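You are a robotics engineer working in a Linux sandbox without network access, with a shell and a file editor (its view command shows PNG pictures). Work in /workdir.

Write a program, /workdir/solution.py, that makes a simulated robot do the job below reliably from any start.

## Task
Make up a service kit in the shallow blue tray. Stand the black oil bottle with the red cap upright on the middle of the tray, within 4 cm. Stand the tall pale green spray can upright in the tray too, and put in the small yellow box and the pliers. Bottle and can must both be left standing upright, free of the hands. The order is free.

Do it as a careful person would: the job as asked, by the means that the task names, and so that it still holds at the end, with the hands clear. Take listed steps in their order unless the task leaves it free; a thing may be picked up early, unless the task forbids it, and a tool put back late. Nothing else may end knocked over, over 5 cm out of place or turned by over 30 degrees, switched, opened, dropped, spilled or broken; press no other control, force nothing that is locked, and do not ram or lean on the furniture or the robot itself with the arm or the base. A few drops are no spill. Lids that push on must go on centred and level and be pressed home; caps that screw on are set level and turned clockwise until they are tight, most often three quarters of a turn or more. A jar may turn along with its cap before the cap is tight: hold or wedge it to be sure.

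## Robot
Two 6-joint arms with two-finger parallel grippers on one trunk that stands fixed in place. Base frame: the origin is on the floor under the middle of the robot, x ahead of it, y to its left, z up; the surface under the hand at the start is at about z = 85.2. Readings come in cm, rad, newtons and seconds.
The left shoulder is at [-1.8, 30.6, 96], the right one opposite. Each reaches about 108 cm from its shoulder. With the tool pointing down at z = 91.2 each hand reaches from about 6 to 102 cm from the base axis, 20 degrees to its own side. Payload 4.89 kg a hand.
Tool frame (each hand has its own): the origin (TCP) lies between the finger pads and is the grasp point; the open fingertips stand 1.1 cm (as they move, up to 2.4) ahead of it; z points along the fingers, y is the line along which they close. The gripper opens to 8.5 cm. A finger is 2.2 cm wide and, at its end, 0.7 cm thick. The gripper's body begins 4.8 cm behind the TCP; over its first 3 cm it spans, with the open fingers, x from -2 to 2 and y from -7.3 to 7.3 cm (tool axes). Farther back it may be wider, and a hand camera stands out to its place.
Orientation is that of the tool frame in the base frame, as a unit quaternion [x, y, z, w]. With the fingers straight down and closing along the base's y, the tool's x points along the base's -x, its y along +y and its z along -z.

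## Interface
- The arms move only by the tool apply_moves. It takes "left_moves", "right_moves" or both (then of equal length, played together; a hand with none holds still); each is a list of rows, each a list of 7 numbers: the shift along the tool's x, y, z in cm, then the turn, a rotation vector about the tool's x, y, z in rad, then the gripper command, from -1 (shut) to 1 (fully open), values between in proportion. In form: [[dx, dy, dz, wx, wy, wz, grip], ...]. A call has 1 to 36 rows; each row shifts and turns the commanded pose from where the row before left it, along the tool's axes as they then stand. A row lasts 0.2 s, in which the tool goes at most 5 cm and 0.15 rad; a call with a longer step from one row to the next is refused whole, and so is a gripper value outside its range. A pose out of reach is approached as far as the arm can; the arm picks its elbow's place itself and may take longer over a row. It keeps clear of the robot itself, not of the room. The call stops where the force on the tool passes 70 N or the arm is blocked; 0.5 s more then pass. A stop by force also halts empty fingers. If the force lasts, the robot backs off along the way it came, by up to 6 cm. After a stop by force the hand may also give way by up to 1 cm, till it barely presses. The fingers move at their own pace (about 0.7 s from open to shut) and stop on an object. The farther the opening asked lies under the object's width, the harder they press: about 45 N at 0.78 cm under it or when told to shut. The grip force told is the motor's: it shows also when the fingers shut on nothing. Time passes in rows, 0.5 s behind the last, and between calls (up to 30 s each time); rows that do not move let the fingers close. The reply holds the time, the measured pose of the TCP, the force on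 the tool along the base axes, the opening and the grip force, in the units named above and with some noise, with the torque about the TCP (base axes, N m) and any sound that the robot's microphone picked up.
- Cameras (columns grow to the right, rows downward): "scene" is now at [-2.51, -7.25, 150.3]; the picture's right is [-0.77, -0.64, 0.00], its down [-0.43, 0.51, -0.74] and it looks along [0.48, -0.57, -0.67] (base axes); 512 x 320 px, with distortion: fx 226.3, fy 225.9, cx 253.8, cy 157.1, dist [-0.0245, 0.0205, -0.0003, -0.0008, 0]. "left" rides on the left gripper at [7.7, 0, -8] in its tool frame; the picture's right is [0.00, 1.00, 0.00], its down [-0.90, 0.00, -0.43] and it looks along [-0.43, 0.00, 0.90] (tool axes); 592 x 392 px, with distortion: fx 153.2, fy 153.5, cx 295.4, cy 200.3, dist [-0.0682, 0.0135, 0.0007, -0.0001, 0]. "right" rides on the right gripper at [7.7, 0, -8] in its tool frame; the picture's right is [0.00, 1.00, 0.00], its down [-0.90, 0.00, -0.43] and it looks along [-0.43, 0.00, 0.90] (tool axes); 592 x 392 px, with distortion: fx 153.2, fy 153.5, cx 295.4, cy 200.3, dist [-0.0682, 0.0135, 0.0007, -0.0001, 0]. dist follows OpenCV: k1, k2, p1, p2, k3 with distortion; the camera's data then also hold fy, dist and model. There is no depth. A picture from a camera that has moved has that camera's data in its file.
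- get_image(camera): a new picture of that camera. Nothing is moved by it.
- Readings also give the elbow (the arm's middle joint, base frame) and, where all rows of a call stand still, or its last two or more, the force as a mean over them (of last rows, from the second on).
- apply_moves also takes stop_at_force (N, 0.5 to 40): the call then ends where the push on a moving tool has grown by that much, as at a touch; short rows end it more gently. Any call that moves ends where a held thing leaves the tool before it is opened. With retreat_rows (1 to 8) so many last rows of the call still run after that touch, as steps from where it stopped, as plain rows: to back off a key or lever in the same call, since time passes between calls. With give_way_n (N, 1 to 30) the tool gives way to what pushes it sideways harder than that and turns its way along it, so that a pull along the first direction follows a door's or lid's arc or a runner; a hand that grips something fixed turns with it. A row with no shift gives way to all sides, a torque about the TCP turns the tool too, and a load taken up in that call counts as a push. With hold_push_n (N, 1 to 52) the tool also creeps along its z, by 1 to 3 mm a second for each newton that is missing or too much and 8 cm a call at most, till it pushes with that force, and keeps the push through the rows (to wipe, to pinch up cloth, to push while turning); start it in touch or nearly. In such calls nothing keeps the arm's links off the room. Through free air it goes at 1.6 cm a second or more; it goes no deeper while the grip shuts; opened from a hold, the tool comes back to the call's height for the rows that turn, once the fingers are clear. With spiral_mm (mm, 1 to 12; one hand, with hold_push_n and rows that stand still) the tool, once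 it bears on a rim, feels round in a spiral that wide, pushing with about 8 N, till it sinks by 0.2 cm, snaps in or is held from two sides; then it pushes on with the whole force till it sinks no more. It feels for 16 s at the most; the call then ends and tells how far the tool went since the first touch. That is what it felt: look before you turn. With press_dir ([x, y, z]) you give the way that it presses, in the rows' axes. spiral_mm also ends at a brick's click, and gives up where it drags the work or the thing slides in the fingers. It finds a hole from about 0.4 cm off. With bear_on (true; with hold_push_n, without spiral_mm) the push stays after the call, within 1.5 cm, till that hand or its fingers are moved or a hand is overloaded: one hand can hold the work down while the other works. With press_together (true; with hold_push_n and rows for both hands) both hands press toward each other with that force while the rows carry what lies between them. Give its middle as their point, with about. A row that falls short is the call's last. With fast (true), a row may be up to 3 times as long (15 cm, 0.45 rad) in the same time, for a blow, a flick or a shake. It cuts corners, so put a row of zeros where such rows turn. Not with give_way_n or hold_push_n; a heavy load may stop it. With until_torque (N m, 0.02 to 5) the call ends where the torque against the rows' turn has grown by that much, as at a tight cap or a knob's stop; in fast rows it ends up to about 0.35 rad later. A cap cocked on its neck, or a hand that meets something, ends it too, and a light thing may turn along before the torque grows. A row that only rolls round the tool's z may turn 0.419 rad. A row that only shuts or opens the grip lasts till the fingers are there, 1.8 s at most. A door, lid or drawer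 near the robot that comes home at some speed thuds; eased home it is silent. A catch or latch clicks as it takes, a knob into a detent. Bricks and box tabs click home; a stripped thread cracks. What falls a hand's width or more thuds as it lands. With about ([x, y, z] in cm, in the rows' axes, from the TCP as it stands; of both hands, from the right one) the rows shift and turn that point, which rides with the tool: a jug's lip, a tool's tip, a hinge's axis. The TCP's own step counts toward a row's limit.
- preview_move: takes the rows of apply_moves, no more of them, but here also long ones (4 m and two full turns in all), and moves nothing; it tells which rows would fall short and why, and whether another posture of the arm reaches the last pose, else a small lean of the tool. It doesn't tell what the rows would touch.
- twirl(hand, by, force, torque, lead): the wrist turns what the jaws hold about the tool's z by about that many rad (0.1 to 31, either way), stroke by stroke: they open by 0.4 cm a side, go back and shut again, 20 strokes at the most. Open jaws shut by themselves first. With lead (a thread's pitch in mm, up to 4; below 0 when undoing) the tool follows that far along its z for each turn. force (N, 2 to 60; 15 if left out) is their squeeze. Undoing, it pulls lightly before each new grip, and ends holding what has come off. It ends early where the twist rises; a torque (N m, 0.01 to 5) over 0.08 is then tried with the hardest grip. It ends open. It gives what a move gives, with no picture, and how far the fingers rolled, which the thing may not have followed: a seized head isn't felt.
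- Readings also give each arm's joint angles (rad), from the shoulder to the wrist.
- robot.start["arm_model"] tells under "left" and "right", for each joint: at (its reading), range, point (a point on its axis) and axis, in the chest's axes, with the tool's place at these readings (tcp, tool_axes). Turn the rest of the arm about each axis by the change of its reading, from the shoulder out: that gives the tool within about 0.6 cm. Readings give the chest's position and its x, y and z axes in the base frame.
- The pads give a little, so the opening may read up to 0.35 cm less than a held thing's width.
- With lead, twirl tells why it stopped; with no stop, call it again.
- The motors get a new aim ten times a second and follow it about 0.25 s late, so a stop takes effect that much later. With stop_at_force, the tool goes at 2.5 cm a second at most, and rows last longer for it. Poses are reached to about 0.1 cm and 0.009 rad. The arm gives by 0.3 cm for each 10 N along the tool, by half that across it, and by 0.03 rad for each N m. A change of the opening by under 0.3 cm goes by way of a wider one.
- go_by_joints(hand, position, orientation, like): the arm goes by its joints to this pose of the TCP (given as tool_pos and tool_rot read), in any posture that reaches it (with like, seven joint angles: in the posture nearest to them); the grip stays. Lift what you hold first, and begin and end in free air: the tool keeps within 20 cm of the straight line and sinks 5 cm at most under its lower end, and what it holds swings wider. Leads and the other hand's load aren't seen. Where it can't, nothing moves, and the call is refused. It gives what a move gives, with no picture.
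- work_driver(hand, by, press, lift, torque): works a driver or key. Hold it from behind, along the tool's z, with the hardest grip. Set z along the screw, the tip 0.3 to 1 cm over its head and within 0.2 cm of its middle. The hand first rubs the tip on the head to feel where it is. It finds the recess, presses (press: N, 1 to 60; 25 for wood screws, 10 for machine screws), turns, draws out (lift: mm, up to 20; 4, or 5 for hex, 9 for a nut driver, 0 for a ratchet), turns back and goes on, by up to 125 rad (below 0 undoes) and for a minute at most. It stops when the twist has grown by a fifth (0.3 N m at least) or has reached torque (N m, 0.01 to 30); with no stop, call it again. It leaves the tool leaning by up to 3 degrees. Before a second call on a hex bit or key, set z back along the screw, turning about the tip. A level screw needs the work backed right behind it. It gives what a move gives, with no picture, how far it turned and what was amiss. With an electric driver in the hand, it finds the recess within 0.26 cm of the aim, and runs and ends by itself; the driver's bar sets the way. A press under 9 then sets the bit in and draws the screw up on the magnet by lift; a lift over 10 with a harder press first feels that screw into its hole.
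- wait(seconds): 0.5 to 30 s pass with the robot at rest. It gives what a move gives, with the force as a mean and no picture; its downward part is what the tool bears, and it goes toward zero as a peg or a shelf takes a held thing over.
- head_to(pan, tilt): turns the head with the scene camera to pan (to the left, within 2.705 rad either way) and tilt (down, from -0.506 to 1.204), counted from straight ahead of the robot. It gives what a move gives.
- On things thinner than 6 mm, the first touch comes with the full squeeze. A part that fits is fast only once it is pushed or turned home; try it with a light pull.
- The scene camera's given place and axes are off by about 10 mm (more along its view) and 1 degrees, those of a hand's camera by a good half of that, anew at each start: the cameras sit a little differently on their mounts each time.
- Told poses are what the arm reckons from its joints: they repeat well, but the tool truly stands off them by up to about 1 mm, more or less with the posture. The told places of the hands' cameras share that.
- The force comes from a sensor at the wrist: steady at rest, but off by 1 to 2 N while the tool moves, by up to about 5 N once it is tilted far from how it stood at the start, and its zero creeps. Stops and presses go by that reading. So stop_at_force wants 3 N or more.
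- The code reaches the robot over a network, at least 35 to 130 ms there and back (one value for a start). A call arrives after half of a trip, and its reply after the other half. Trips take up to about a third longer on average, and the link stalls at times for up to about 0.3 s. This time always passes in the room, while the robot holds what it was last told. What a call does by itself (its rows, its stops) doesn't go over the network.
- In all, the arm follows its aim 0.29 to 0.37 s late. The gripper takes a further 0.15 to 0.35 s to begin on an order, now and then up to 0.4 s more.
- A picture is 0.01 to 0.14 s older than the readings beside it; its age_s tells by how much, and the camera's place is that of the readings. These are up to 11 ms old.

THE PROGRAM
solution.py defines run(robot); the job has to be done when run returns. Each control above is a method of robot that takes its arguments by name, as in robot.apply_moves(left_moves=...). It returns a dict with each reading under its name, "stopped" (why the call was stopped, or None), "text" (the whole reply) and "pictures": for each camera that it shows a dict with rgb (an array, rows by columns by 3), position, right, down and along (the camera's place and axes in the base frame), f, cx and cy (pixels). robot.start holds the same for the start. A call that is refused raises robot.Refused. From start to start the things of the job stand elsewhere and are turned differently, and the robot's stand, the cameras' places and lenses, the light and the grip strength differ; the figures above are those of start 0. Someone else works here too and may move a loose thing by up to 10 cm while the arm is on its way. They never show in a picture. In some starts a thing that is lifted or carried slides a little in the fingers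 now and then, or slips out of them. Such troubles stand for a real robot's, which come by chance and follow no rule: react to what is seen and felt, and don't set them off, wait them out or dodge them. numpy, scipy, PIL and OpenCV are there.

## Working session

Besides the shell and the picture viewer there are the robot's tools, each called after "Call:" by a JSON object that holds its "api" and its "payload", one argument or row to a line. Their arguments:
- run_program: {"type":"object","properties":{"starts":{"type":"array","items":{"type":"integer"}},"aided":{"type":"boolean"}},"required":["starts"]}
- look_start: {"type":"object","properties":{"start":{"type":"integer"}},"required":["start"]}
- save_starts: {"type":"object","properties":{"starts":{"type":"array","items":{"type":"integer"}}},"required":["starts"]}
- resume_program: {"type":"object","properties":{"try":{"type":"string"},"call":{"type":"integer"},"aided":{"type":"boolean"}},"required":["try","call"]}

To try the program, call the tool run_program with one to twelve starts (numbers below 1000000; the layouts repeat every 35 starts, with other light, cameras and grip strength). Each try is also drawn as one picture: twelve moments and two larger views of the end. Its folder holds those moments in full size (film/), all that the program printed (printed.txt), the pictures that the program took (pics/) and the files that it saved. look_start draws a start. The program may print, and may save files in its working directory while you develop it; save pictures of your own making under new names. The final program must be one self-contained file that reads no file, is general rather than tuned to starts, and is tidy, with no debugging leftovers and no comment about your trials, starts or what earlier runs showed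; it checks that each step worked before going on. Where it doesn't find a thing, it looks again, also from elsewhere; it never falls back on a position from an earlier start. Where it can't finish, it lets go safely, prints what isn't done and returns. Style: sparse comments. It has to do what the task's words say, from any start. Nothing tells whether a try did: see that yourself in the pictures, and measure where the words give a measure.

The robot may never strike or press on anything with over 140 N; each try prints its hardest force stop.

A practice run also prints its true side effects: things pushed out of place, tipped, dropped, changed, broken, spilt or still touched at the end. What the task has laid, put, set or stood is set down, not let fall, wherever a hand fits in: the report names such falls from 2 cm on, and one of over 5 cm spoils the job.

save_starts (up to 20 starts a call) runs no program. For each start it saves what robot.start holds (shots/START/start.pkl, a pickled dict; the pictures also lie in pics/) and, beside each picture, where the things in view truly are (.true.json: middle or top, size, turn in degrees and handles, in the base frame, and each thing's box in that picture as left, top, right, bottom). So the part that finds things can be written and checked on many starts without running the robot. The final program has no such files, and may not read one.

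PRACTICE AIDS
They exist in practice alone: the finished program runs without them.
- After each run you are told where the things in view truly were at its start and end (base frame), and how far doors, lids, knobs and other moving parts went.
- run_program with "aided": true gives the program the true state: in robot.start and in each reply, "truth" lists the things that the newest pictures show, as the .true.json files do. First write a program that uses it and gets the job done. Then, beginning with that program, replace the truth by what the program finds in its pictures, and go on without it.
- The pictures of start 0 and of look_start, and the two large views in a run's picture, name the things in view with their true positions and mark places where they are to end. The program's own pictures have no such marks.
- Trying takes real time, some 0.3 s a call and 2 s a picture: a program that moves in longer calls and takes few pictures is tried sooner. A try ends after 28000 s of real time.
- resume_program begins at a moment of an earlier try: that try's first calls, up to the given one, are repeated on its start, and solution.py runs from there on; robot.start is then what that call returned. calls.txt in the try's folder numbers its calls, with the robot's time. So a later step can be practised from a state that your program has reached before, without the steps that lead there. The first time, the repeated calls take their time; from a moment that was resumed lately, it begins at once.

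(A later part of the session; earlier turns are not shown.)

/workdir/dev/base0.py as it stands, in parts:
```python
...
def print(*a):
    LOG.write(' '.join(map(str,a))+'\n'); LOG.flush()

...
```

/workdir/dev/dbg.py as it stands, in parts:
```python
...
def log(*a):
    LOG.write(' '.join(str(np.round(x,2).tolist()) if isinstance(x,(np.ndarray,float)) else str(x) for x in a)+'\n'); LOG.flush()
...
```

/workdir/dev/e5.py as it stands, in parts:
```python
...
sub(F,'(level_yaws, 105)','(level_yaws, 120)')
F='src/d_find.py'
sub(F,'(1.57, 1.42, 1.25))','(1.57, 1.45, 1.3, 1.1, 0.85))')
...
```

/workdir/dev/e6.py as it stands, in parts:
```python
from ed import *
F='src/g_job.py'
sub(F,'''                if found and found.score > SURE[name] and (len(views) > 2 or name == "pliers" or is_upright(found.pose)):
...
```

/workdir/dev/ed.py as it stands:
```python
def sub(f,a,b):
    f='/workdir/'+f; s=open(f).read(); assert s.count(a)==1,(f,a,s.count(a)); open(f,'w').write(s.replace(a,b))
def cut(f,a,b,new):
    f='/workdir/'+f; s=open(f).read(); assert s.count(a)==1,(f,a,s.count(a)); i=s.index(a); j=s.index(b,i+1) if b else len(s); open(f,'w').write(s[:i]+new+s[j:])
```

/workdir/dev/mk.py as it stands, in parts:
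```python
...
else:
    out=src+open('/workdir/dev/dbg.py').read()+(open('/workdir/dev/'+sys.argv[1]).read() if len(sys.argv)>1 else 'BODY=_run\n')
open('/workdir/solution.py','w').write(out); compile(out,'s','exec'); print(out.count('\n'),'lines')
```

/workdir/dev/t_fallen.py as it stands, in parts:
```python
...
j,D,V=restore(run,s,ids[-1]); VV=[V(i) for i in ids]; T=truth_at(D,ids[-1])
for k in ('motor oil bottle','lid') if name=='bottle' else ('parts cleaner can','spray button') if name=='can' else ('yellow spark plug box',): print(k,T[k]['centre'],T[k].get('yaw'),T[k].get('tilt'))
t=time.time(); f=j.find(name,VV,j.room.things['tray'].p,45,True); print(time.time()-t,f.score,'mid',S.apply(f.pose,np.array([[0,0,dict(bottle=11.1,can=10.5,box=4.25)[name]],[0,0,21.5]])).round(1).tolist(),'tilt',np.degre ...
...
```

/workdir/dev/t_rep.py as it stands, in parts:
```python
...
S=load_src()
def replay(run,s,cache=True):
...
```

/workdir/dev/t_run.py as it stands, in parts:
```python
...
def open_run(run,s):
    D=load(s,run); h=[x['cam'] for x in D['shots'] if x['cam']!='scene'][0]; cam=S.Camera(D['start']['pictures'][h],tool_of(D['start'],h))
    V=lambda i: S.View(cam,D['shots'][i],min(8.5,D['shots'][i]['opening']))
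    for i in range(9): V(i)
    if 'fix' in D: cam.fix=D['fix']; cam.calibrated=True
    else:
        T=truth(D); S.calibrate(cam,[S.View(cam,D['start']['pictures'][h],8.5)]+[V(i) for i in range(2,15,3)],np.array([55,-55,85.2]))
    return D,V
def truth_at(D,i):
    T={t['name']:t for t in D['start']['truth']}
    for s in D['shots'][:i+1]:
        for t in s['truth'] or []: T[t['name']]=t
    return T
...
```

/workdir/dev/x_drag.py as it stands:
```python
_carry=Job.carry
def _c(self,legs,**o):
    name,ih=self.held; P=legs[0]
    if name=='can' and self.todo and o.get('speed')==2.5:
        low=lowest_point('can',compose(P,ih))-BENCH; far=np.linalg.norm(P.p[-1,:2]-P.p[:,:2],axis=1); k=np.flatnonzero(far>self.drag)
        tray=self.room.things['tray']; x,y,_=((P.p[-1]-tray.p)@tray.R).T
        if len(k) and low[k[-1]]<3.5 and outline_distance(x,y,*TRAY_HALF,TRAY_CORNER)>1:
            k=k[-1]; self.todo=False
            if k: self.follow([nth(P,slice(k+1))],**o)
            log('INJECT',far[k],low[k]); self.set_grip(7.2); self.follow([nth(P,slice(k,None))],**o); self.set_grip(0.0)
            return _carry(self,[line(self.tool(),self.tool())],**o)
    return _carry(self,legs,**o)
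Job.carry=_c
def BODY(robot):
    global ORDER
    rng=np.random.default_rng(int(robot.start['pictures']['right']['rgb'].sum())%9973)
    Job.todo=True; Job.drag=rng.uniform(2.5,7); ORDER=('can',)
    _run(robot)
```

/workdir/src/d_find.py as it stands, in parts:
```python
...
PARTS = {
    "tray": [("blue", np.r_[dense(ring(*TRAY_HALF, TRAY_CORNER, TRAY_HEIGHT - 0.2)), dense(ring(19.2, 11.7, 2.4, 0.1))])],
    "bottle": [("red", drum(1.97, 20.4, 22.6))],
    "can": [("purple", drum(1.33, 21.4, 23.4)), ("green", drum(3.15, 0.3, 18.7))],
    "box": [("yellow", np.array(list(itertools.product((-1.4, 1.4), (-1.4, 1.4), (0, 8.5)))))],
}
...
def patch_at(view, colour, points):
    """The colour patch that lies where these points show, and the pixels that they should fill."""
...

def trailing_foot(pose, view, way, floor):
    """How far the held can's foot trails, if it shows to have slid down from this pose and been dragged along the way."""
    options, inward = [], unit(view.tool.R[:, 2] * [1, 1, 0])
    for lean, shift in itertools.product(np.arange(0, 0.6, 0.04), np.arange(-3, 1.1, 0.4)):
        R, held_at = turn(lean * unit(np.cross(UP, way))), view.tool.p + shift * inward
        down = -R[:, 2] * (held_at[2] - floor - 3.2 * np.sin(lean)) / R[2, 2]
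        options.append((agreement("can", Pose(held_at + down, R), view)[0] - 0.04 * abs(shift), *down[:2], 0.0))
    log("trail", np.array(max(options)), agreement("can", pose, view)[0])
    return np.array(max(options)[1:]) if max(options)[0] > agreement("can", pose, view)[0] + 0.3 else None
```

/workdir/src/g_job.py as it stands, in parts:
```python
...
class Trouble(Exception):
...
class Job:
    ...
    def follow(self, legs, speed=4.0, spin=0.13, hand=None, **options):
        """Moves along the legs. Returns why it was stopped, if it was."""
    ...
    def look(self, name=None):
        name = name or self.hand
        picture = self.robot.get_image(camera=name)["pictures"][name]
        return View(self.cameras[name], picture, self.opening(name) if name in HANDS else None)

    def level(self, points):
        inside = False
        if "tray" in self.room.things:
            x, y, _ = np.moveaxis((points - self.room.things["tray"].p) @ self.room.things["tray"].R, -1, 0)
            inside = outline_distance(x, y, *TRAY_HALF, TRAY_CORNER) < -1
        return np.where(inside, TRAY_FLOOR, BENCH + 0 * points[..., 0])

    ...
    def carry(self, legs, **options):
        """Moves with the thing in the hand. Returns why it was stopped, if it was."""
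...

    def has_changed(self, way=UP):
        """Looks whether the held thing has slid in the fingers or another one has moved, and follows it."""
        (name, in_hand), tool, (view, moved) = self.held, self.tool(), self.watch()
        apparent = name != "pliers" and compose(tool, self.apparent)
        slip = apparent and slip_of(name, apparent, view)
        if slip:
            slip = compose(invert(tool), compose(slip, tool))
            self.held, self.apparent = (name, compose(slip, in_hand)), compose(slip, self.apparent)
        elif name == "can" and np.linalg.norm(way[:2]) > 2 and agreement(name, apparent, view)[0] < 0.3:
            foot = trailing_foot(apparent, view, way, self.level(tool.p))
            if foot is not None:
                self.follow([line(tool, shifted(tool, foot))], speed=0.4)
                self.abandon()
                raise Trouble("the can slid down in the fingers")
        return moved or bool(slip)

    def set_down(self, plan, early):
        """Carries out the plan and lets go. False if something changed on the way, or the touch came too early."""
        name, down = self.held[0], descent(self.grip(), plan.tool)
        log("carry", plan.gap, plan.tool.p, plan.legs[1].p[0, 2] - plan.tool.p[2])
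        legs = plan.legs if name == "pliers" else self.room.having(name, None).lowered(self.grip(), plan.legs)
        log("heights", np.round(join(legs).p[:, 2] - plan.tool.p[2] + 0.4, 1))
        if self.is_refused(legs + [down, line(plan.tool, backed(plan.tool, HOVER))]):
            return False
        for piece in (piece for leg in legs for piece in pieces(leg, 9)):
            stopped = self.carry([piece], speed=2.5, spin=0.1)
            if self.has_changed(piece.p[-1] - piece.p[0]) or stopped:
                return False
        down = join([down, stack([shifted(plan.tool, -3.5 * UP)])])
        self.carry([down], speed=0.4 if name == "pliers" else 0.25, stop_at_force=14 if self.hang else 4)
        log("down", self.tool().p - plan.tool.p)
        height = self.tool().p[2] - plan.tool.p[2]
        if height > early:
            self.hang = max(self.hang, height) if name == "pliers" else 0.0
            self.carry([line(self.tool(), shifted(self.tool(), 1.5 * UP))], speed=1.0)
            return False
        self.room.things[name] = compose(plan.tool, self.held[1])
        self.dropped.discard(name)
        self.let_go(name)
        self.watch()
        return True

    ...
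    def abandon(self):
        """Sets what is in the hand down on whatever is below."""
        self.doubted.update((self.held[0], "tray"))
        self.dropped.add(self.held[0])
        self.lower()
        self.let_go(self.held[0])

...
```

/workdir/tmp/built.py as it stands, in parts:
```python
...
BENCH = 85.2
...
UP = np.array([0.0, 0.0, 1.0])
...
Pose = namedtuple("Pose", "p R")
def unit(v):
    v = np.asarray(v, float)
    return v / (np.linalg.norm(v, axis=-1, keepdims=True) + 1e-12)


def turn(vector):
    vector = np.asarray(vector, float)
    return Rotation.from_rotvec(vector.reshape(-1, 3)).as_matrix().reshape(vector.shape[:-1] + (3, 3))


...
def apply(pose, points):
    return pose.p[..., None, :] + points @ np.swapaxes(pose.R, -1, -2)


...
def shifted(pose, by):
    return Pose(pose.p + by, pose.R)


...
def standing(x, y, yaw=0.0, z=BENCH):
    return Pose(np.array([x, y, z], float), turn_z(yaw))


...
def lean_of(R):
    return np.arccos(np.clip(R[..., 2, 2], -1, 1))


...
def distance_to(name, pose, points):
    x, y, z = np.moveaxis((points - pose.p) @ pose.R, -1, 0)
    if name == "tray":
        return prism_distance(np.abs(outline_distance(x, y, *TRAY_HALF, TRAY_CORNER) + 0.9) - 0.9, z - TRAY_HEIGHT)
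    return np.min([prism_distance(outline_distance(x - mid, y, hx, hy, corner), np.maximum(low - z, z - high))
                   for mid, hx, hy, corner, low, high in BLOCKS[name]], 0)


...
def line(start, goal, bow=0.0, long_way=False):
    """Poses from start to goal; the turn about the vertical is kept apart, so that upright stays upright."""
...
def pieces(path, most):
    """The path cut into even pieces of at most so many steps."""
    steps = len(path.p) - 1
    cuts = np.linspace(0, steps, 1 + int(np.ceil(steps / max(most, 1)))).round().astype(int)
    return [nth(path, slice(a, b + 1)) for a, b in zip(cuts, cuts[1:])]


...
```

```bash
cd /workdir; grep -B14 -A16 '^#151 ' runs/031_start180/log.txt | cut -c1-200; grep -B3 -A10 '^grip can' runs/028_start165/log.txt | cut -c1-160
```

```text
#142 t=238.6 apply r 6 {'stop_at_force': 6} p [40.79, -28.32, 110.05] o 7.24 F [-0.2, -0.6, 0.4] q1 0.01  
#143 pic 57 right 
refit bottle 0.91 [0.0, 0.0, 0.0] 0.0
#144 t=241.1 apply r 6 {'stop_at_force': 6} p [40.8, -28.33, 106.49] o 7.24 F [0.1, -0.4, 0.1] q1 0.0  
#145 pic 58 right 
refit bottle 0.89 [0.0, 0.0, 0.0] 0.0
#146 t=243.3 apply r 3  p [40.78, -28.29, 106.54] o 3.87 F [-0.31, 0.33, 1.22] q1 0.0  
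grip bottle 3.87 25.9
#147 pic 59 right 
#148 t=245.2 apply r 5 {'stop_at_force': 25} p [40.83, -28.37, 107.46] o 3.87 F [0.3, -0.5, -6.0] q1 0.0  
#149 pic 60 right 
slide bottle 0 0.0 0.99 0.99
carry 1.1 [34.93, -66.24, 106.94] 4.8
heights [0.9, 2.2, 2.2, 2.2, 2.2, 2.2, 3.2, 4.7, 5.2, 5.2, 5.2, 5.2, 5.2, 5.2, 5.2, 5.2, 5.2, 4.7, 4.7, 4.7, 4.2, 3.7, 2.9, 2.9, 2.9]
#151 t=246.4 apply r 1  p [40.81, -28.32, 108.85] o 3.93 F [-1.1, 1.0, 2.3] q1 0.0  
#152 pic 61 right SLID bottle [-0.1, 0.0, -2.3] tilt 1; SLID lid [-0.0, -0.1, -2.3] tilt 1
slide bottle 0 2.5 0.95 0.49
#153 pic 62 right SLID bottle [-0.1, 0.0, -2.3] tilt 1; SLID lid [-0.0, -0.1, -2.3] tilt 1
slide bottle 0 0.0 0.98 0.98
carry 1.09 [34.94, -66.24, 109.44] 4.8
heights [-0.2, 1.0, 2.2, 2.2, 2.2, 2.2, 2.2, 3.2, 4.7, 5.2, 5.2, 5.2, 5.2, 5.2, 5.2, 5.2, 5.2, 5.2, 4.7, 4.7, 4.2, 4.2, 3.7, 2.9, 2.9, 2.9]
#155 t=247.9 apply r 1  p [40.8, -28.35, 111.13] o 3.93 F [0.2, -0.3, -5.9] q1 0.0  
#156 pic 63 right SLID bottle [-0.1, -0.0, -2.3] tilt 0; SLID lid [-0.0, -0.0, -2.3] tilt 0
slide bottle 0 0.0 0.98 0.98
#157 t=250.3 apply r 8  p [38.7, -41.59, 114.25] o 3.93 F [0.4, -0.6, -5.8] q1 -0.42  
#158 pic 64 right SLID bottle [-0.0, 0.0, -2.3] tilt 1; SLID lid [-0.0, -0.0, -2.3] tilt 1
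backers can 1 [0.51]
slide bottle 0 0.0 0.97 0.97
#159 t=252.9 apply r 7  p [37.04, -52.99, 114.26] o 3.93 F [0.1, 0.2, -6.0] q1 -0.76  
#160 pic 65 right SLID bottle [-0.0, 0.1, -2.3] tilt 0; SLID lid [-0.1, 0.0, -2.3] tilt 0
slide bottle 0 0.0 0.97 0.97
#115 pic 45 right 
refit can 0.87 [0.0, 0.0, 0.0] 0.0
#116 t=201.5 apply r 3  p [63.33, -67.96, 101.98] o 6.35 F [-1.69, 0.58, -0.78] q1 -0.38  
grip can 6.35 31.0
#117 pic 46 right 
#118 t=203.4 apply r 5 {'stop_at_force': 25} p [63.28, -67.95, 102.92] o 6.35 F [-1.4, 1.2, -2.6] q1 -0.38  
#119 pic 47 right SLID can [-0.1, -0.0, -0.9] tilt 0; SLID button [-0.0, -0.1, -0.9] tilt None
slide can 0 0.75 0.94 0.88
carry 1.1 [39.52, -65.18, 103.13] 4.8
heights [0.2, 1.2, 2.2, 2.2, 2.2, 2.2, 2.2, 2.2, 3.7, 5.2, 5.2, 5.2, 5.2, 5.2, 5.2, 3.7, 3.7, 2.9]
#121 t=204.8 apply r 1  p [63.32, -67.97, 104.94] o 6.35 F [-1.8, 0.4, -5.4] q1 -0.38  
#122 pic 48 right SLID can [-0.1, -0.0, -1.0] tilt 0; SLID button [-0.1, 0.0, -0.9] tilt None
slide can 0 0.0 0.99 0.99
#123 t=207.4 apply r 8  p [51.4, -66.59, 107.94] o 6.35 F [-1.0, -0.2, -5.6] q1 -0.43  
```

```bash
cd /workdir/dev; cat > /tmp/p4.py <<'E'
import sys; sys.path.insert(0,'/workdir/dev')
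from ed import *
cut('src/d_find.py','def trailing_foot(',None,'''def trailing_foot(view, way, floor):
    """How far the held can's foot shows to trail, once it has been dragged along this way."""
    options, inward = [], unit(view.tool.R[:, 2] * [1, 1, 0])
    for lean, shift in itertools.product(np.arange(0, 0.6, 0.04), np.arange(-3, 1.1, 0.4)):
        R, held_at = turn(lean * unit(np.cross(UP, way))), view.tool.p + shift * inward
        down = -R[:, 2] * (held_at[2] - floor - 3.2 * np.sin(lean)) / R[2, 2]
        patches = [patch_at(view, colour, apply(Pose(held_at + down, R), points)) for colour, points in PARTS["can"]]
        overlap = sum((patch & shape).sum() / max((patch | shape).sum(), 1500) for patch, shape in patches)
        options.append((overlap - 0.04 * abs(shift) - 0.1 * lean, *down[:2], 0.0))
    log("trail", np.array(max(options)))
    return np.array(max(options)[1:])
''')
old=open('/workdir/tmp/src_033/g_job.py').read(); old=old[old.index('    def has_changed'):old.index('    def set_down')]
cut('src/g_job.py','    def has_changed(self','    def set_down',old+'''    def stand_up(self, way):
        """The can has slid down onto its foot: unless that is on the rim, goes back till it stands straight, and lets go."""
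        tool = self.tool()
        back = trailing_foot(self.look(), way, self.level(tool.p)) if np.linalg.norm(way[:2]) > 1 else 0
        if distance_to("tray", self.room.things["tray"], (tool.p + back) * [1, 1, 0] + BENCH * UP) > 2.5:
            self.follow([line(tool, shifted(tool, back))], speed=0.4)
            self.room.things["can"] = standing(*self.tool().p[:2])
            self.abandon()
            raise Trouble("the can slid down in the fingers")

''')
sub('src/g_job.py','''pieces(leg, 9)):
            stopped = self.carry([piece], speed=2.5, spin=0.1)
            if self.has_changed(piece.p[-1] - piece.p[0]) or stopped:''','''pieces(leg, 6 if name == "can" else 9)):
            load, stopped = self.load(), self.carry([piece], speed=2.5, spin=0.1)
            if name == "can" and self.load() < load - 2.5 and lean_of(piece.R[-1] @ piece.R[0].T) < 0.1:
                self.stand_up(piece.p[-1] - piece.p[0])
            if self.has_changed() or stopped:''')
E
python /tmp/p4.py; python mk.py x_drag.py; cat > e11.py <<'E'
from t_run import *
S.log=print
for s,i in ((13,22),(28,29),(29,22),(17,23)):
    D,V=open_run('039',s); v=V(i); T=truth_at(D,i); c=np.array(T['parts cleaner can']['centre']); b=np.array(T['spray button']['centre']); ax=S.unit(b-c)
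    print(s,'truth',np.round(-ax/ax[2]*(v.tool.p[2]-85.2-1),1)); S.trailing_foot(v,v.tool.p-V(i-1).tool.p,85.2); S.trailing_foot(V(i-1),v.tool.p-V(i-1).tool.p,85.2)
import t_rep
j,V=t_rep.replay('033',203); t_rep.S.log=print; print('truth 6.3 -1.1'); t_rep.S.trailing_foot(V(198,6.4),V(198).tool.p-V(196).tool.p,85.2)
E
python e11.py
```

```text
1836 lines
13 truth [  3.9   0.2 -18.2]
trail [ 0.79298947  4.49022109 -0.32502496  0.        ]
trail [ 0.43681617  1.50885985 -0.10921892  0.        ]
28 truth [  4.9  -4.7 -19.8]
trail [ 0.72113947  4.34138216 -3.71694271  0.        ]
trail [ 0.7104329  0.        -0.         0.       ]
29 truth [  5.2  -1.6 -16.8]
trail [ 0.56259091  5.32204798 -1.65830045  0.        ]
trail [ 0.74821024  0.         -0.          0.        ]
17 truth [  5.8  -5.6 -17.4]
trail [ 0.6459275   5.89619174 -5.43476705  0.        ]
trail [ 0.5130519   0.89465621 -0.82464213  0.        ]
truth 6.3 -1.1
trail [0.78475746 5.19945281 0.1422286  0.        ]
```

```bash
cd /workdir && ls src dev && wc -l src/*.py && cat dev/x_drag.py && cat dev/sum.sh && cat dev/mk.py
```

```text
dev:
b_survey.py
base0.py
camtools.py
data.py
dbg.py
e1.py
e10.py
e11.py
e12.py
e2.py
e3.py
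e4.py
e5.py
e6.py
e7.py
e8.py
e9.py
ed.py
fake.py
kin0.py
lg.sh
lib.py
mk.py
sum.sh
t_b.py
t_b2.py
t_cal.py
t_cal2.py
t_can2.py
t_can3.py
t_closebox.py
t_col.py
t_crop.py
t_dbg.py
t_fallen.py
t_find.py
t_findbox.py
t_fix.py
t_glare.py
t_hold.py
t_holds.py
t_lay.py
t_mask.py
t_mem.py
t_path.py
t_pl0.py
t_pl1.py
t_plan.py
t_prev.py
t_px.py
t_refit.py
t_rep.py
t_replay.py
t_run.py
t_sh.py
t_show.py
t_slip.py
t_slip2.py
t_slip3.py
t_slip4.py
t_st.py
t_st2.py
t_st3.py
t_start.py
t_tilt.py
t_tilts.py
t_top.py
t_tray.py
t_traymove.py
t_why.py
t_yellow.py
x_drag.py
x_drop.py
x_pinch.py
x_prev.py
x_raise.txt
x_resume.py
x_round.py
x_sh.py

src:
a_head.py
b_arm.py
c_camera.py
d_find.py
d_map.py
e_room.py
f_plan.py
g_job.py
   98 src/a_head.py
  125 src/b_arm.py
  209 src/c_camera.py
  296 src/d_find.py
   71 src/d_map.py
  209 src/e_room.py
  259 src/f_plan.py
  506 src/g_job.py
 1773 total
_carry=Job.carry
def _c(self,legs,**o):
    name,ih=self.held; P=legs[0]
    if name=='can' and self.todo and o.get('speed')==2.5:
        low=lowest_point('can',compose(P,ih))-BENCH; far=np.linalg.norm(P.p[-1,:2]-P.p[:,:2],axis=1); k=np.flatnonzero(far>self.drag)
        tray=self.room.things['tray']; x,y,_=((P.p[-1]-tray.p)@tray.R).T
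        if len(k) and low[k[-1]]<3.5 and outline_distance(x,y,*TRAY_HALF,TRAY_CORNER)>1:
            k=k[-1]; self.todo=False
            if k: self.follow([nth(P,slice(k+1))],**o)
            log('INJECT',far[k],low[k]); self.set_grip(7.2); self.follow([nth(P,slice(k,None))],**o); self.set_grip(0.0)
            return _carry(self,[line(self.tool(),self.tool())],**o)
    return _carry(self,legs,**o)
Job.carry=_c
def BODY(robot):
    global ORDER
    rng=np.random.default_rng(int(robot.start['pictures']['right']['rgb'].sum())%9973)
    Job.todo=True; Job.drag=rng.uniform(2.5,7); ORDER=('can',)
    _run(robot)
#!/bin/bash
# usage: sum.sh RUN: one line per start with the notable events
for d in /workdir/runs/$1_start*; do echo "== ${d##*start}: $(grep -h '^options\|^TROUBLE\|^watch\|^REFUSED\|^down\|Traceback\|Error' $d/log.txt | sed 's/^options [-0-9.]* \([a-zA-Z]*\) \([-0-9.]*\).*/\1(\2)/; s/^down .*, \([-0-9.]*\)\]/d\1/; s/^watch \([a-z]*\) \([0-9.]*\) \([0-9.]*\).*/w:\1:\2>\3/; s/^TROUBLE \(.*\)/[\1]/' | cut -c1-90 | tr '\n' ' ')"; done
import sys,glob
src=''.join(open(f).read() for f in sorted(glob.glob('/workdir/src/[a-z]_*.py')))
if len(sys.argv)>1 and sys.argv[1]=='final': out=''.join(l for l in src.splitlines(True) if not l.strip().startswith('log('))
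else:
    out=src+open('/workdir/dev/dbg.py').read()+(open('/workdir/dev/'+sys.argv[1]).read() if len(sys.argv)>1 else 'BODY=_run\n')
open('/workdir/solution.py','w').write(out); compile(out,'s','exec'); print(out.count('\n'),'lines')
```

```bash
cd /workdir && cat src/g_job.py
```

```text
# ---------------------------------------------------------------- the job

SURE = {"tray": 0.6, "bottle": 0.6, "can": 0.8, "box": 0.6, "pliers": 0.8}
MOST_LOAD = {"bottle": 11.0, "can": 10.0, "box": 4.0, "pliers": 6.5}


class Trouble(Exception):
    pass


class Job:
    def __init__(self, robot):
        self.robot, self.state = robot, dict(robot.start)
        pictures = robot.start["pictures"]
        self.cameras = {name: Camera(pictures[name], self.tool(name) if name in HANDS else None) for name in pictures}
        self.room = Room({hand: Arm(hand, robot.start) for hand in HANDS}, {hand: self.cameras[hand].mount.p for hand in HANDS})
        self.views = [View(self.cameras[name], pictures[name], FULL_OPEN) for name in pictures]
        self.asked = dict.fromkeys(HANDS, FULL_OPEN)
        self.hand = self.held = self.apparent = None
        self.hang = self.tare = 0.0
        self.doubted, self.dropped = set(), set()
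        self.known_free = np.concatenate([np.c_[points[:, :2], radii + 8] for points, radii in map(self.body, HANDS)]
                                         + [[(*(arm.base - 14 * arm.mirror)[:2], 19) for arm in self.room.arms.values()]])

    # ---- moving

    def tool(self, hand=None):
        hand = hand or self.hand
        return Pose(np.array(self.state[f"{hand}_tool_pos"], float), Rotation.from_quat(self.state[f"{hand}_tool_rot"]).as_matrix())

    def opening(self, hand=None):
        return float(np.clip(self.state[f"{hand or self.hand}_opening"], 0, FULL_OPEN))

    def grip(self, hand=None):
        return Grip(hand or self.hand, self.opening(hand), self.held, self.hang)

    def upward_force(self):
        return self.state[f"{self.hand}_ft_force"][2]

    def load(self):
        return self.tare - self.upward_force()

    def body(self, hand):
        return self.room.body(self.grip(hand), self.tool(hand))[2:]

    def rows(self, poses, hand):
        """The rows that lead from where the tool is through these poses."""
        steps = compose(invert(join([stack([self.tool(hand)]), nth(poses, slice(-1))])), poses)
        grip = np.full(len(poses.p), 2 * self.asked[hand] / FULL_OPEN - 1)
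        return {f"{hand}_moves": np.c_[steps.p, Rotation.from_matrix(steps.R).as_rotvec(), grip].tolist()}

    def is_refused(self, legs):
        """Asks the robot whether it can follow the legs. Postures that it can't take are avoided from then on."""
        path = join(legs)
        path = nth(path, np.linspace(0, len(path.p) - 1, min(len(path.p), MOST_ROWS)).round().astype(int))
        short = self.robot.preview_move(**self.rows(path, self.hand)).get(f"{self.hand} hand would fall short")
        if short:
            log("REFUSED", short)
            rows = np.int32(re.findall(r"\d+", short.split("(")[0])) - 1
            self.room.barred += list(self.room.arms[self.hand].solve(path)[0][rows[[0, -1]]])
        return bool(short)

    def follow(self, legs, speed=4.0, spin=0.13, hand=None, **options):
        """Moves along the legs. Returns why it was stopped, if it was."""
        hand, calls = hand or self.hand, []
        for poses in (poses for leg in legs for poses in timed(leg, speed, spin)):
            calls.append(join([calls.pop(), poses]) if calls and len(calls[-1].p) + len(poses.p) <= MOST_ROWS else poses)
        for call in calls:
            self.state.update(self.robot.apply_moves(**self.rows(call, hand), **options))
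            if self.state["stopped"]:
                return self.state["stopped"]
            if np.linalg.norm(self.tool(hand).p - call.p[-1]) > 1.5:
                return "the arm fell short"
        return None

    def move(self, legs, **options):
        stopped = self.follow(legs, **options)
        if stopped:
            raise Trouble(stopped)

        self.asked[self.hand] = opening
        self.state.update(self.robot.apply_moves(**{f"{self.hand}_moves": [[0.0] * 6 + [2 * opening / FULL_OPEN - 1]] * 3}))

    # ---- looking

    def look(self, name=None):
        name = name or self.hand
        picture = self.robot.get_image(camera=name)["pictures"][name]
        return View(self.cameras[name], picture, self.opening(name) if name in HANDS else None)

    def level(self, points):
        inside = False
        if "tray" in self.room.things:
            x, y, _ = np.moveaxis((points - self.room.things["tray"].p) @ self.room.things["tray"].R, -1, 0)
            inside = outline_distance(x, y, *TRAY_HALF, TRAY_CORNER) < -1
        return np.where(inside, TRAY_FLOOR, BENCH + 0 * points[..., 0])

    def middle(self):
        return np.mean([pose.p for pose in self.room.things.values()], 0)

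    def refence(self):
        discs = [self.known_free, np.reshape([(*pose.p[:2], 15) for pose in self.room.things.values()], (-1, 3))]
        if self.room.clutter:
            discs.append(np.c_[self.room.clutter.bench, np.full(len(self.room.clutter.bench), 5)])
        self.room.fence(np.concatenate(discs))

    def find(self, name, views, middle, reach, fallen=False):
        if name == "pliers":
            return locate_pliers(views, self.level, middle, reach)
        return locate(name, views, self.level if name != "tray" else lambda p: BENCH,
                      lambda p: p[0] > 10 and np.linalg.norm((p - middle)[:2]) < reach, fallen)

    def take_stock(self, views):
        things = self.room.things
        for name in PARTS:
            found = self.find(name, views, *((things["tray"].p, 70) if "tray" in things else (np.zeros(3), 135)))
            if found and found.score > SURE[name]:
                things[name] = found.pose
        if self.hand and self.cameras[self.hand].calibrated:
            found = self.find("pliers", views, self.middle(), 50)
            if found.score > SURE["pliers"]:
                things["pliers"] = found.pose
        self.refence()

    def prepare(self):
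        """Gets a first idea of where the work is, picks the nearer hand, and takes the other one out of its way."""
        self.take_stock(self.views)
        for pan in (0.0, -0.7, 0.7, -1.4, 1.4):
            if len(self.room.things) < 2:
                self.state.update(self.robot.head_to(pan=pan, tilt=0.75))
                self.views.append(self.look("scene"))
                self.take_stock(self.views)
        if not self.room.things:
            raise Trouble("none of the things is in sight")
        self.hand = min(HANDS, key=lambda hand: np.linalg.norm(self.room.arms[hand].base - self.middle()))
        for hand in HANDS:
            tool = self.tool(hand)
            self.follow([line(tool, shifted(tool, max(BENCH + 39 - tool.p[2], 0) * UP))], hand=hand)
        for hand in set(HANDS) - {self.hand}:
            arm = self.room.arms[hand]
            self.follow([line(self.tool(hand), Pose(arm.base + [36, 12, 28] * arm.mirror, self.tool(hand).R))], hand=hand)
            self.room.resting[hand] = self.body(hand)

    def stereo_poses(self, tool):
        axes = tool.R @ self.cameras[self.hand].mount.R
        return [shifted(tool, -BASELINE * axes[..., 0]), shifted(tool, -BASELINE * axes[..., 1]), tool]

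    def next_station(self, seen, focus, spread, stereo=False):
        """Goes to the clear place that adds most to what the views have shown around the focus points."""
        middle, camera = np.mean(focus, 0), self.cameras[self.hand]
        spots = np.concatenate([level_grid(middle, 54, 9, BENCH + height).reshape(-1, 3) for height in (0, 21)])
        weight = np.exp(-(np.linalg.norm((spots[:, None] - focus)[..., :2], axis=-1).min(1) / spread) ** 2)
        weight *= np.clip((spots[:, 0] - np.min(focus, 0)[0]) / 10 + 1, 0, 1)
        eyes = np.concatenate([level_grid(middle, 42, 7, BENCH + height).reshape(-1, 3) for height in (46, 52)])
        aims = np.concatenate([share * middle + (1 - share) * (eyes * [1, 1, 0] + BENCH * UP) for share in (0.2, 0.7)])
        tools, efforts = camera_poses(self.room, self.grip(), self.tool(), np.tile(eyes, (2, 1)), aims)

        def sight(poses):
            rays = spots - poses.p[:, None]
            x, y = np.moveaxis(camera.project(rays @ poses.R), -1, 0) / np.reshape(camera.rays.shape[1::-1], (2, 1, 1))
            rays = unit(rays)
            return rays, np.clip((-rays[..., 2] - 0.4) * 4, 0, 1) * (np.abs(x - 0.5) < 0.42) * (y > 0.08) * (y < 0.62)

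        rays, shown = sight(compose(tools, camera.mount))
        novelty, unlike = np.ones(shown.shape), np.ones(len(efforts))
        for view in seen:
            old_rays, old = sight(stack([view.pose]))
            novelty *= 1 - old * (0.3 + 0.7 * np.exp(-((rays - old_rays) ** 2).sum(-1) / 0.25))
            unlike = np.minimum(unlike, np.linalg.norm(tools.R[..., 1] - view.tool.R[:, 1], axis=1))
        gain = (shown * novelty) @ weight
        merit = gain / gain.max(initial=1e-9) + 0.3 * unlike * stereo - 0.02 * efforts
        for n, batch in enumerate(np.array_split(np.argsort(-merit), 1 + len(merit) // 200)):
            stops = self.stereo_poses(nth(tools, batch))[0 if stereo else 2:]
            for i in np.flatnonzero(np.min([self.room.clearance(self.grip(), poses) for poses in stops], 0) > 0.5)[:2]:
                route = self.room.high_route if self.room.clutter else self.room.route
                legs, gap = route(self.grip(), self.tool(), nth(stops[0], i), BENCH + 34)
                if gap > max(0.4 - 0.3 * n, -2) and not self.is_refused(legs + [stack([nth(poses, i) for poses in stops])]):
                    self.move(legs)
                    views = [self.look()]
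                    for poses in stops[1:]:
                        self.move([line(self.tool(), nth(poses, i))])
                        views.append(self.look())
                    return views
        raise Trouble("no place to look from")

    def survey(self):
        """Looks the bench over from several sides: calibrates the camera, finds the things, maps the rest."""
        room, camera = self.room, self.cameras[self.hand]
        stations, mains = [], []
        for _ in range(10):
            if len(stations) >= 5 and len(room.things) == 5:
                break
            focus = np.array([pose.p for pose in room.things.values()])
            try:
                stations.append(self.next_station(mains, focus, 22 if len(room.things) == 5 else 40, stereo=True))
            except Trouble as trouble:
                print(f"Looking round: {trouble}.")
                continue
            mains.append(stations[-1][-1])
            if len(stations) in (3, 5, 7):
                calibrate(camera, mains + [view for view in self.views if view.camera is camera], self.middle())
            self.take_stock(mains + [view for view in self.views if view.camera is camera or not camera.calibrated])
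        clutter, arm = Clutter(self.middle()), room.arms[self.hand]
        while stations:
            station = stations.pop()
            for view in station[:-1]:
                view.update()
            links = np.r_[arm.solve(station[-1].tool)[2], [arm.base]][::2]
            radii = np.r_[arm.RADII, 9][::2]
            clutter.add(station, lambda x: (room.to_things(x) < 2) | (cdist(x, links) < radii + 4).any(1)
                        | (np.linalg.norm(x - arm.base, axis=-1) < 15))
        clutter.settle(room.to_things)
        room.clutter = clutter
        self.refence()

    def search(self, names):
        """Looks for these things afresh, from more and more sides, till the views agree on where they are."""
        things, views, names = self.room.things, [], list(names)
        last = {name: things.get(name, things["tray"]).p for name in names}
        self.asked[self.hand] = FULL_OPEN
        while names and len(views) < 7:
            views += self.next_station(views, np.array([last[name] for name in names]), 10 + 3 * len(views))
            for name in names[:] if len(views) > 1 else ():
                found = self.find(name, views, last[name], min(10 * len(views), 40), fallen=True)
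                plain = found and (name == "pliers" or is_upright(found.pose))
                if found and found.score > SURE[name] * (1 if plain else 2) and len(views) > (1 if plain else 2):
                    things[name] = found.pose
                    names.remove(name)
        for name in set(names) - {"tray"}:
            things.pop(name, None)
        self.doubted.clear()
        self.refence()

    def watch(self):
        """Takes a picture and follows the things that it shows to have moved. Returns it, and whether any had."""
        view, things, moved = self.look(), self.room.things, False
        for name in (name for name in PARTS if name in things and not (self.held and name == self.held[0])):
            judge = edge_match if name == "tray" else lambda *args: agreement(*args)[0]
            score = judge(name, things[name], view)
            if score > 0.5 or agreement(name, things[name], view)[1] < 0.3 or (name == "tray" and view.pose.p[2] < BENCH + 21):
                continue
            found = self.find(name, [view], main_spot(name, things[name]), 13, fallen=name != "bottle")
            if found and found.score > 0.4 and displacement(name, things[name], found.pose) > (3.0 if name == "tray" else 1.5):
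                log("watch", name, score, judge(name, found.pose, view), found.pose.p)
                if judge(name, found.pose, view) > max(0.6, score + 0.25):
                    things[name], moved = found.pose, True
                    self.doubted.add(name)
        return view, moved

    # ---- picking up

    def check_ahead(self):
        view, moved = self.watch()
        if moved:
            raise Trouble("something has moved")
        return view

    def refit(self, name, view, least_gain=-0.025):
        """The thing's pose from close by, if that agrees better with the picture than the known one."""
        old = self.room.things[name]
        if name == "pliers":
            pose, score = locate_pliers([view], self.level, old.p, 3)
        else:
            ways = ON_LEVEL[:2] if name == "bottle" or (name == "can" and is_upright(old)) else ON_LEVEL
            pose = fit(name, old, [view], rounds=3, ways=ways, trust=1.0 if name == "can" else 0.02)
            if agreement(name, pose, view)[0] < agreement(name, old, view)[0] + least_gain:
                pose = old
            score = agreement(name, pose, view, max)[0]
        log("refit", name, score, pose.p - old.p, heading(pose.R @ old.R.T))
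        if score < 0.4:
            self.doubted.add(name)
            raise Trouble(f"lost sight of the {name}")
        return pose

    def reach_for(self, name, plan):
        """Goes to just short of the thing, looking on the way. Returns the pose in which to take hold."""
        for attempt in (1, 2, 3):
            if self.is_refused(plan.legs + [line(backed(plan.tool, HOVER), plan.tool), lift(name, self.room.things[name], plan.tool)[0]]):
                break
            self.asked[self.hand] = APPROACH[name]
            self.move(plan.legs[:2])
            for piece in pieces(plan.legs[2], 6):
                if len(plan.legs[2].p) > 3:
                    self.check_ahead()
                self.move([piece], speed=2.5)
            pose = self.refit(name, self.check_ahead())
            change, self.room.things[name] = compose(pose, invert(self.room.things[name])), pose
            tool = compose(change, plan.tool)
            if np.linalg.norm(tool.p - plan.tool.p) < 1.0 and abs(heading(change.R)) < 0.15 * attempt:
                self.move([line(self.tool(), backed(tool, HOVER))], speed=1.5)
                return tool
            plan = plan_pick(self.room, self.hand, self.tool(), name)
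            if not plan:
                break
        raise Trouble(f"no way to take hold of the {name}")

    def pick(self, name, plan):
        tool = self.reach_for(name, plan)
        try:
            for by in (HOVER / 2, 0):
                self.move([line(self.tool(), backed(tool, by))], speed=1.0, stop_at_force=6)
                if np.linalg.norm(self.refit(name, self.check_ahead(), 0.18).p - self.room.things[name].p) > 1.3:
                    raise Trouble(f"the {name} moved")
            self.tare = self.upward_force()
            self.set_grip(0.0)
            log("grip", name, self.opening(), self.state[f"{self.hand}_grip_force"])
            if abs(self.opening() - WIDTH[name]) > 0.8:
                raise Trouble(f"the fingers missed the {name}")
        except Trouble:
            self.doubted.add(name)
            self.let_go(name)
            raise
        pose, tool = self.room.things[name], self.tool()
        path, in_hand = lift(name, pose, tool)
        self.held = name, in_hand
        if name != "pliers":
            seen = fit(name, pose, [self.look()], ways=ANY_WAY[:3], trust=0.3)
            self.apparent = shifted(in_hand, (seen.p - pose.p) @ tool.R)
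        if self.carry([path], speed=0.5, stop_at_force=25) or self.load() > MOST_LOAD[name]:
            self.abandon()
            raise Trouble(f"the {name} caught on something")

    def free_pliers(self):
        """Where the fingers have no room beside the pliers' head, draws them clear by a handle."""
        room = self.room
        blocked = len(room.tried["pliers"]) < 6 and head_room(room, self.hand, room.things["pliers"]) < -0.6
        plan = blocked and plan_pull(room, self.hand, self.tool())
        log("pull", head_room(room, self.hand, room.things["pliers"]), plan and (plan.gap, plan.merit, plan.outcome))
        if plan:
            room.tried["pliers"].append(plan.tool.R)
            tool = self.reach_for("pliers", plan)
            if not self.follow([line(self.tool(), tool)], speed=1.0, stop_at_force=6):
                self.set_grip(0.0)
                self.follow([line(self.tool(), shifted(self.tool(), plan.outcome + 0.3 * UP))], speed=0.5, stop_at_force=10)
                room.things["pliers"] = shifted(room.things["pliers"], plan.outcome)
            self.doubted.add("pliers")
            self.let_go("pliers")
            self.search(self.doubted)

    def let_go(self, name):
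        self.set_grip(max(RELEASE[name], self.asked[self.hand]))
        self.held, self.hang = None, 0.0
        self.follow([line(self.tool(), backed(self.tool(), HOVER))], speed=1.5)

    # ---- setting down

    def carry(self, legs, **options):
        """Moves with the thing in the hand. Returns why it was stopped, if it was."""
        name, in_hand = self.held
        stopped = self.follow(legs, **options)
        self.room.things[name] = compose(self.tool(), in_hand)
        if "left the tool" in str(stopped) or self.opening() < WIDTH[name] - 1.0:
            spot = apply(self.room.things[name], np.array([MIDDLE[name]]))[0]
            self.room.things[name] = standing(*spot[:2], z=self.level(spot))
            self.doubted.update((name, "tray"))
            self.dropped.add(name)
            if self.opening() > 0.5 and self.load() > 1.8:
                self.lower()
            self.let_go(name)
            raise Trouble(f"the {name} slipped out")
        return stopped

    def lower(self):
        """Goes straight down till what hangs in the fingers bears on something."""
        self.follow([line(self.tool(), shifted(self.tool(), (BENCH + 2 - self.tool().p[2]) * UP))], speed=0.3, stop_at_force=4)

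    def has_changed(self):
        """Looks whether the held thing has slid in the fingers or another one has moved, and follows it."""
        (name, in_hand), tool, (view, moved) = self.held, self.tool(), self.watch()
        slip = name != "pliers" and slip_of(name, compose(tool, self.apparent), view)
        if slip:
            slip = compose(invert(tool), compose(slip, tool))
            self.held, self.apparent = (name, compose(slip, in_hand)), compose(slip, self.apparent)
        return moved or bool(slip)

    def stand_up(self, way):
        """The can has slid down onto its foot: unless that is on the rim, goes back till it stands straight, and lets go."""
        tool = self.tool()
        back = trailing_foot(self.look(), way, self.level(tool.p)) if np.linalg.norm(way[:2]) > 1 else 0
        if distance_to("tray", self.room.things["tray"], (tool.p + back) * [1, 1, 0] + BENCH * UP) > 2.5:
            self.follow([line(tool, shifted(tool, back))], speed=0.4)
            self.room.things["can"] = standing(*self.tool().p[:2])
            self.abandon()
            raise Trouble("the can slid down in the fingers")

    def set_down(self, plan, early):
        """Carries out the plan and lets go. False if something changed on the way, or the touch came too early."""
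        name, down = self.held[0], descent(self.grip(), plan.tool)
        log("carry", plan.gap, plan.tool.p, plan.legs[1].p[0, 2] - plan.tool.p[2])
        legs = plan.legs if name == "pliers" else self.room.having(name, None).lowered(self.grip(), plan.legs)
        log("heights", np.round(join(legs).p[:, 2] - plan.tool.p[2] + 0.4, 1))
        if self.is_refused(legs + [down, line(plan.tool, backed(plan.tool, HOVER))]):
            return False
        for piece in (piece for leg in legs for piece in pieces(leg, 6 if name == "can" else 9)):
            load, stopped = self.load(), self.carry([piece], speed=2.5, spin=0.1)
            if name == "can" and self.load() < load - 2.5 and lean_of(piece.R[-1] @ piece.R[0].T) < 0.1:
                self.stand_up(piece.p[-1] - piece.p[0])
            if self.has_changed() or stopped:
                return False
        down = join([down, stack([shifted(plan.tool, -3.5 * UP)])])
        self.carry([down], speed=0.4 if name == "pliers" else 0.25, stop_at_force=14 if self.hang else 4)
        log("down", self.tool().p - plan.tool.p)
        height = self.tool().p[2] - plan.tool.p[2]
        if height > early:
            self.hang = max(self.hang, height) if name == "pliers" else 0.0
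            self.carry([line(self.tool(), shifted(self.tool(), 1.5 * UP))], speed=1.0)
            return False
        self.room.things[name] = compose(plan.tool, self.held[1])
        self.dropped.discard(name)
        self.let_go(name)
        self.watch()
        return True

    def place(self, name):
        """Sets the held thing down in the tray, or else back where it came from."""
        origin = compose(self.tool(), self.held[1])
        origin = shifted(origin, (self.level(origin.p) - lowest_point(name, origin)) * UP)
        for attempt in range(12):
            self.has_changed()
            plan = attempt < 9 and plan_carry(self.room, self.grip(), self.tool())
            if not plan or plan.gap < -2:
                plan = plan_to(self.room, self.grip(), self.tool(), compose(origin, invert(self.held[1])))
            if not plan or plan.gap < -2:
                break
            if self.set_down(plan, 0.8 if attempt < 2 else 2.8):
                return
        self.abandon()
        raise Trouble(f"no way to set the {name} down in the tray")

    def abandon(self):
        """Sets what is in the hand down on whatever is below."""
        self.doubted.update((self.held[0], "tray"))
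        self.dropped.add(self.held[0])
        self.lower()
        self.let_go(self.held[0])

    # ---- the whole

    def undone(self):
        return [name for name in ORDER if name in self.dropped or not is_done(name, self.room.things)]

    def leave_fallen(self):
        """What has slipped into the tray and lies well there is set down anew only where the hand gets at it with ease."""
        for name in [name for name in self.dropped if is_done(name, self.room.things)]:
            plan = len(self.room.tried[name]) < 4 and plan_pick(self.room, self.hand, self.tool(), name)
            if not plan or plan.gap < 0.3:
                print(f"The {name} slipped from the fingers into the tray; left there.")
                self.dropped.remove(name)

    def work(self):
        self.prepare()
        self.survey()
        if "tray" not in self.room.things:
            raise Trouble("the tray is nowhere to be seen")
        room, dead_ends = self.room, 0
        for _ in range(20):
            try:
                log("things", {n: np.round([*p.p, heading(p.R), lean_of(p.R)], 2).tolist() for n, p in self.room.things.items()})
                if self.doubted:
                    self.search(self.doubted)
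                self.leave_fallen()
                if not self.undone():
                    self.search(self.room.things)
                    if not self.undone():
                        return
                if "pliers" in self.undone() and "pliers" in room.things:
                    self.free_pliers()
                names = sorted(set(self.undone()) & set(room.things), key=lambda n: (len(room.tried[n]) // 3, ORDER.index(n)))
                _, name, plan = plan_order(room, self.hand, self.tool(), names, -1.0 - 0.4 * dead_ends)
                log("options", _, name, plan and plan.gap, plan and plan.tool.R[:, 2])
                if plan:
                    room.tried[name].append(plan.tool.R)
                    self.pick(name, plan)
                    self.place(name)
                elif dead_ends < 3:
                    dead_ends += 1
                    self.doubted.update(self.undone())
                else:
                    break
            except Trouble as trouble:
                log("TROUBLE", trouble)
                print(f"Trying again: {trouble}.")
        raise Trouble("no way to go on")

    def withdraw(self):
        if self.held:
            self.abandon()
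        if self.hand:
            top = self.room.arms[self.hand].raised(self.tool(), max(ABOVE_ALL - self.tool().p[2], 0))
            self.follow([line(self.tool(), top)], speed=1.0, stop_at_force=10)


def run(robot):
    job = Job(robot)
    try:
        job.work()
    except Exception as trouble:
        log("STOPPED", __import__("traceback").format_exc())
        print(f"Stopped: {trouble}.")
        job.withdraw()
    log("things", {n: np.round([*p.p, heading(p.R), lean_of(p.R)], 2).tolist() for n, p in job.room.things.items()})
    undone = job.undone()
    print(f"Not set down in the tray as asked: {', '.join(undone)}." if undone else "The kit is complete.")
```

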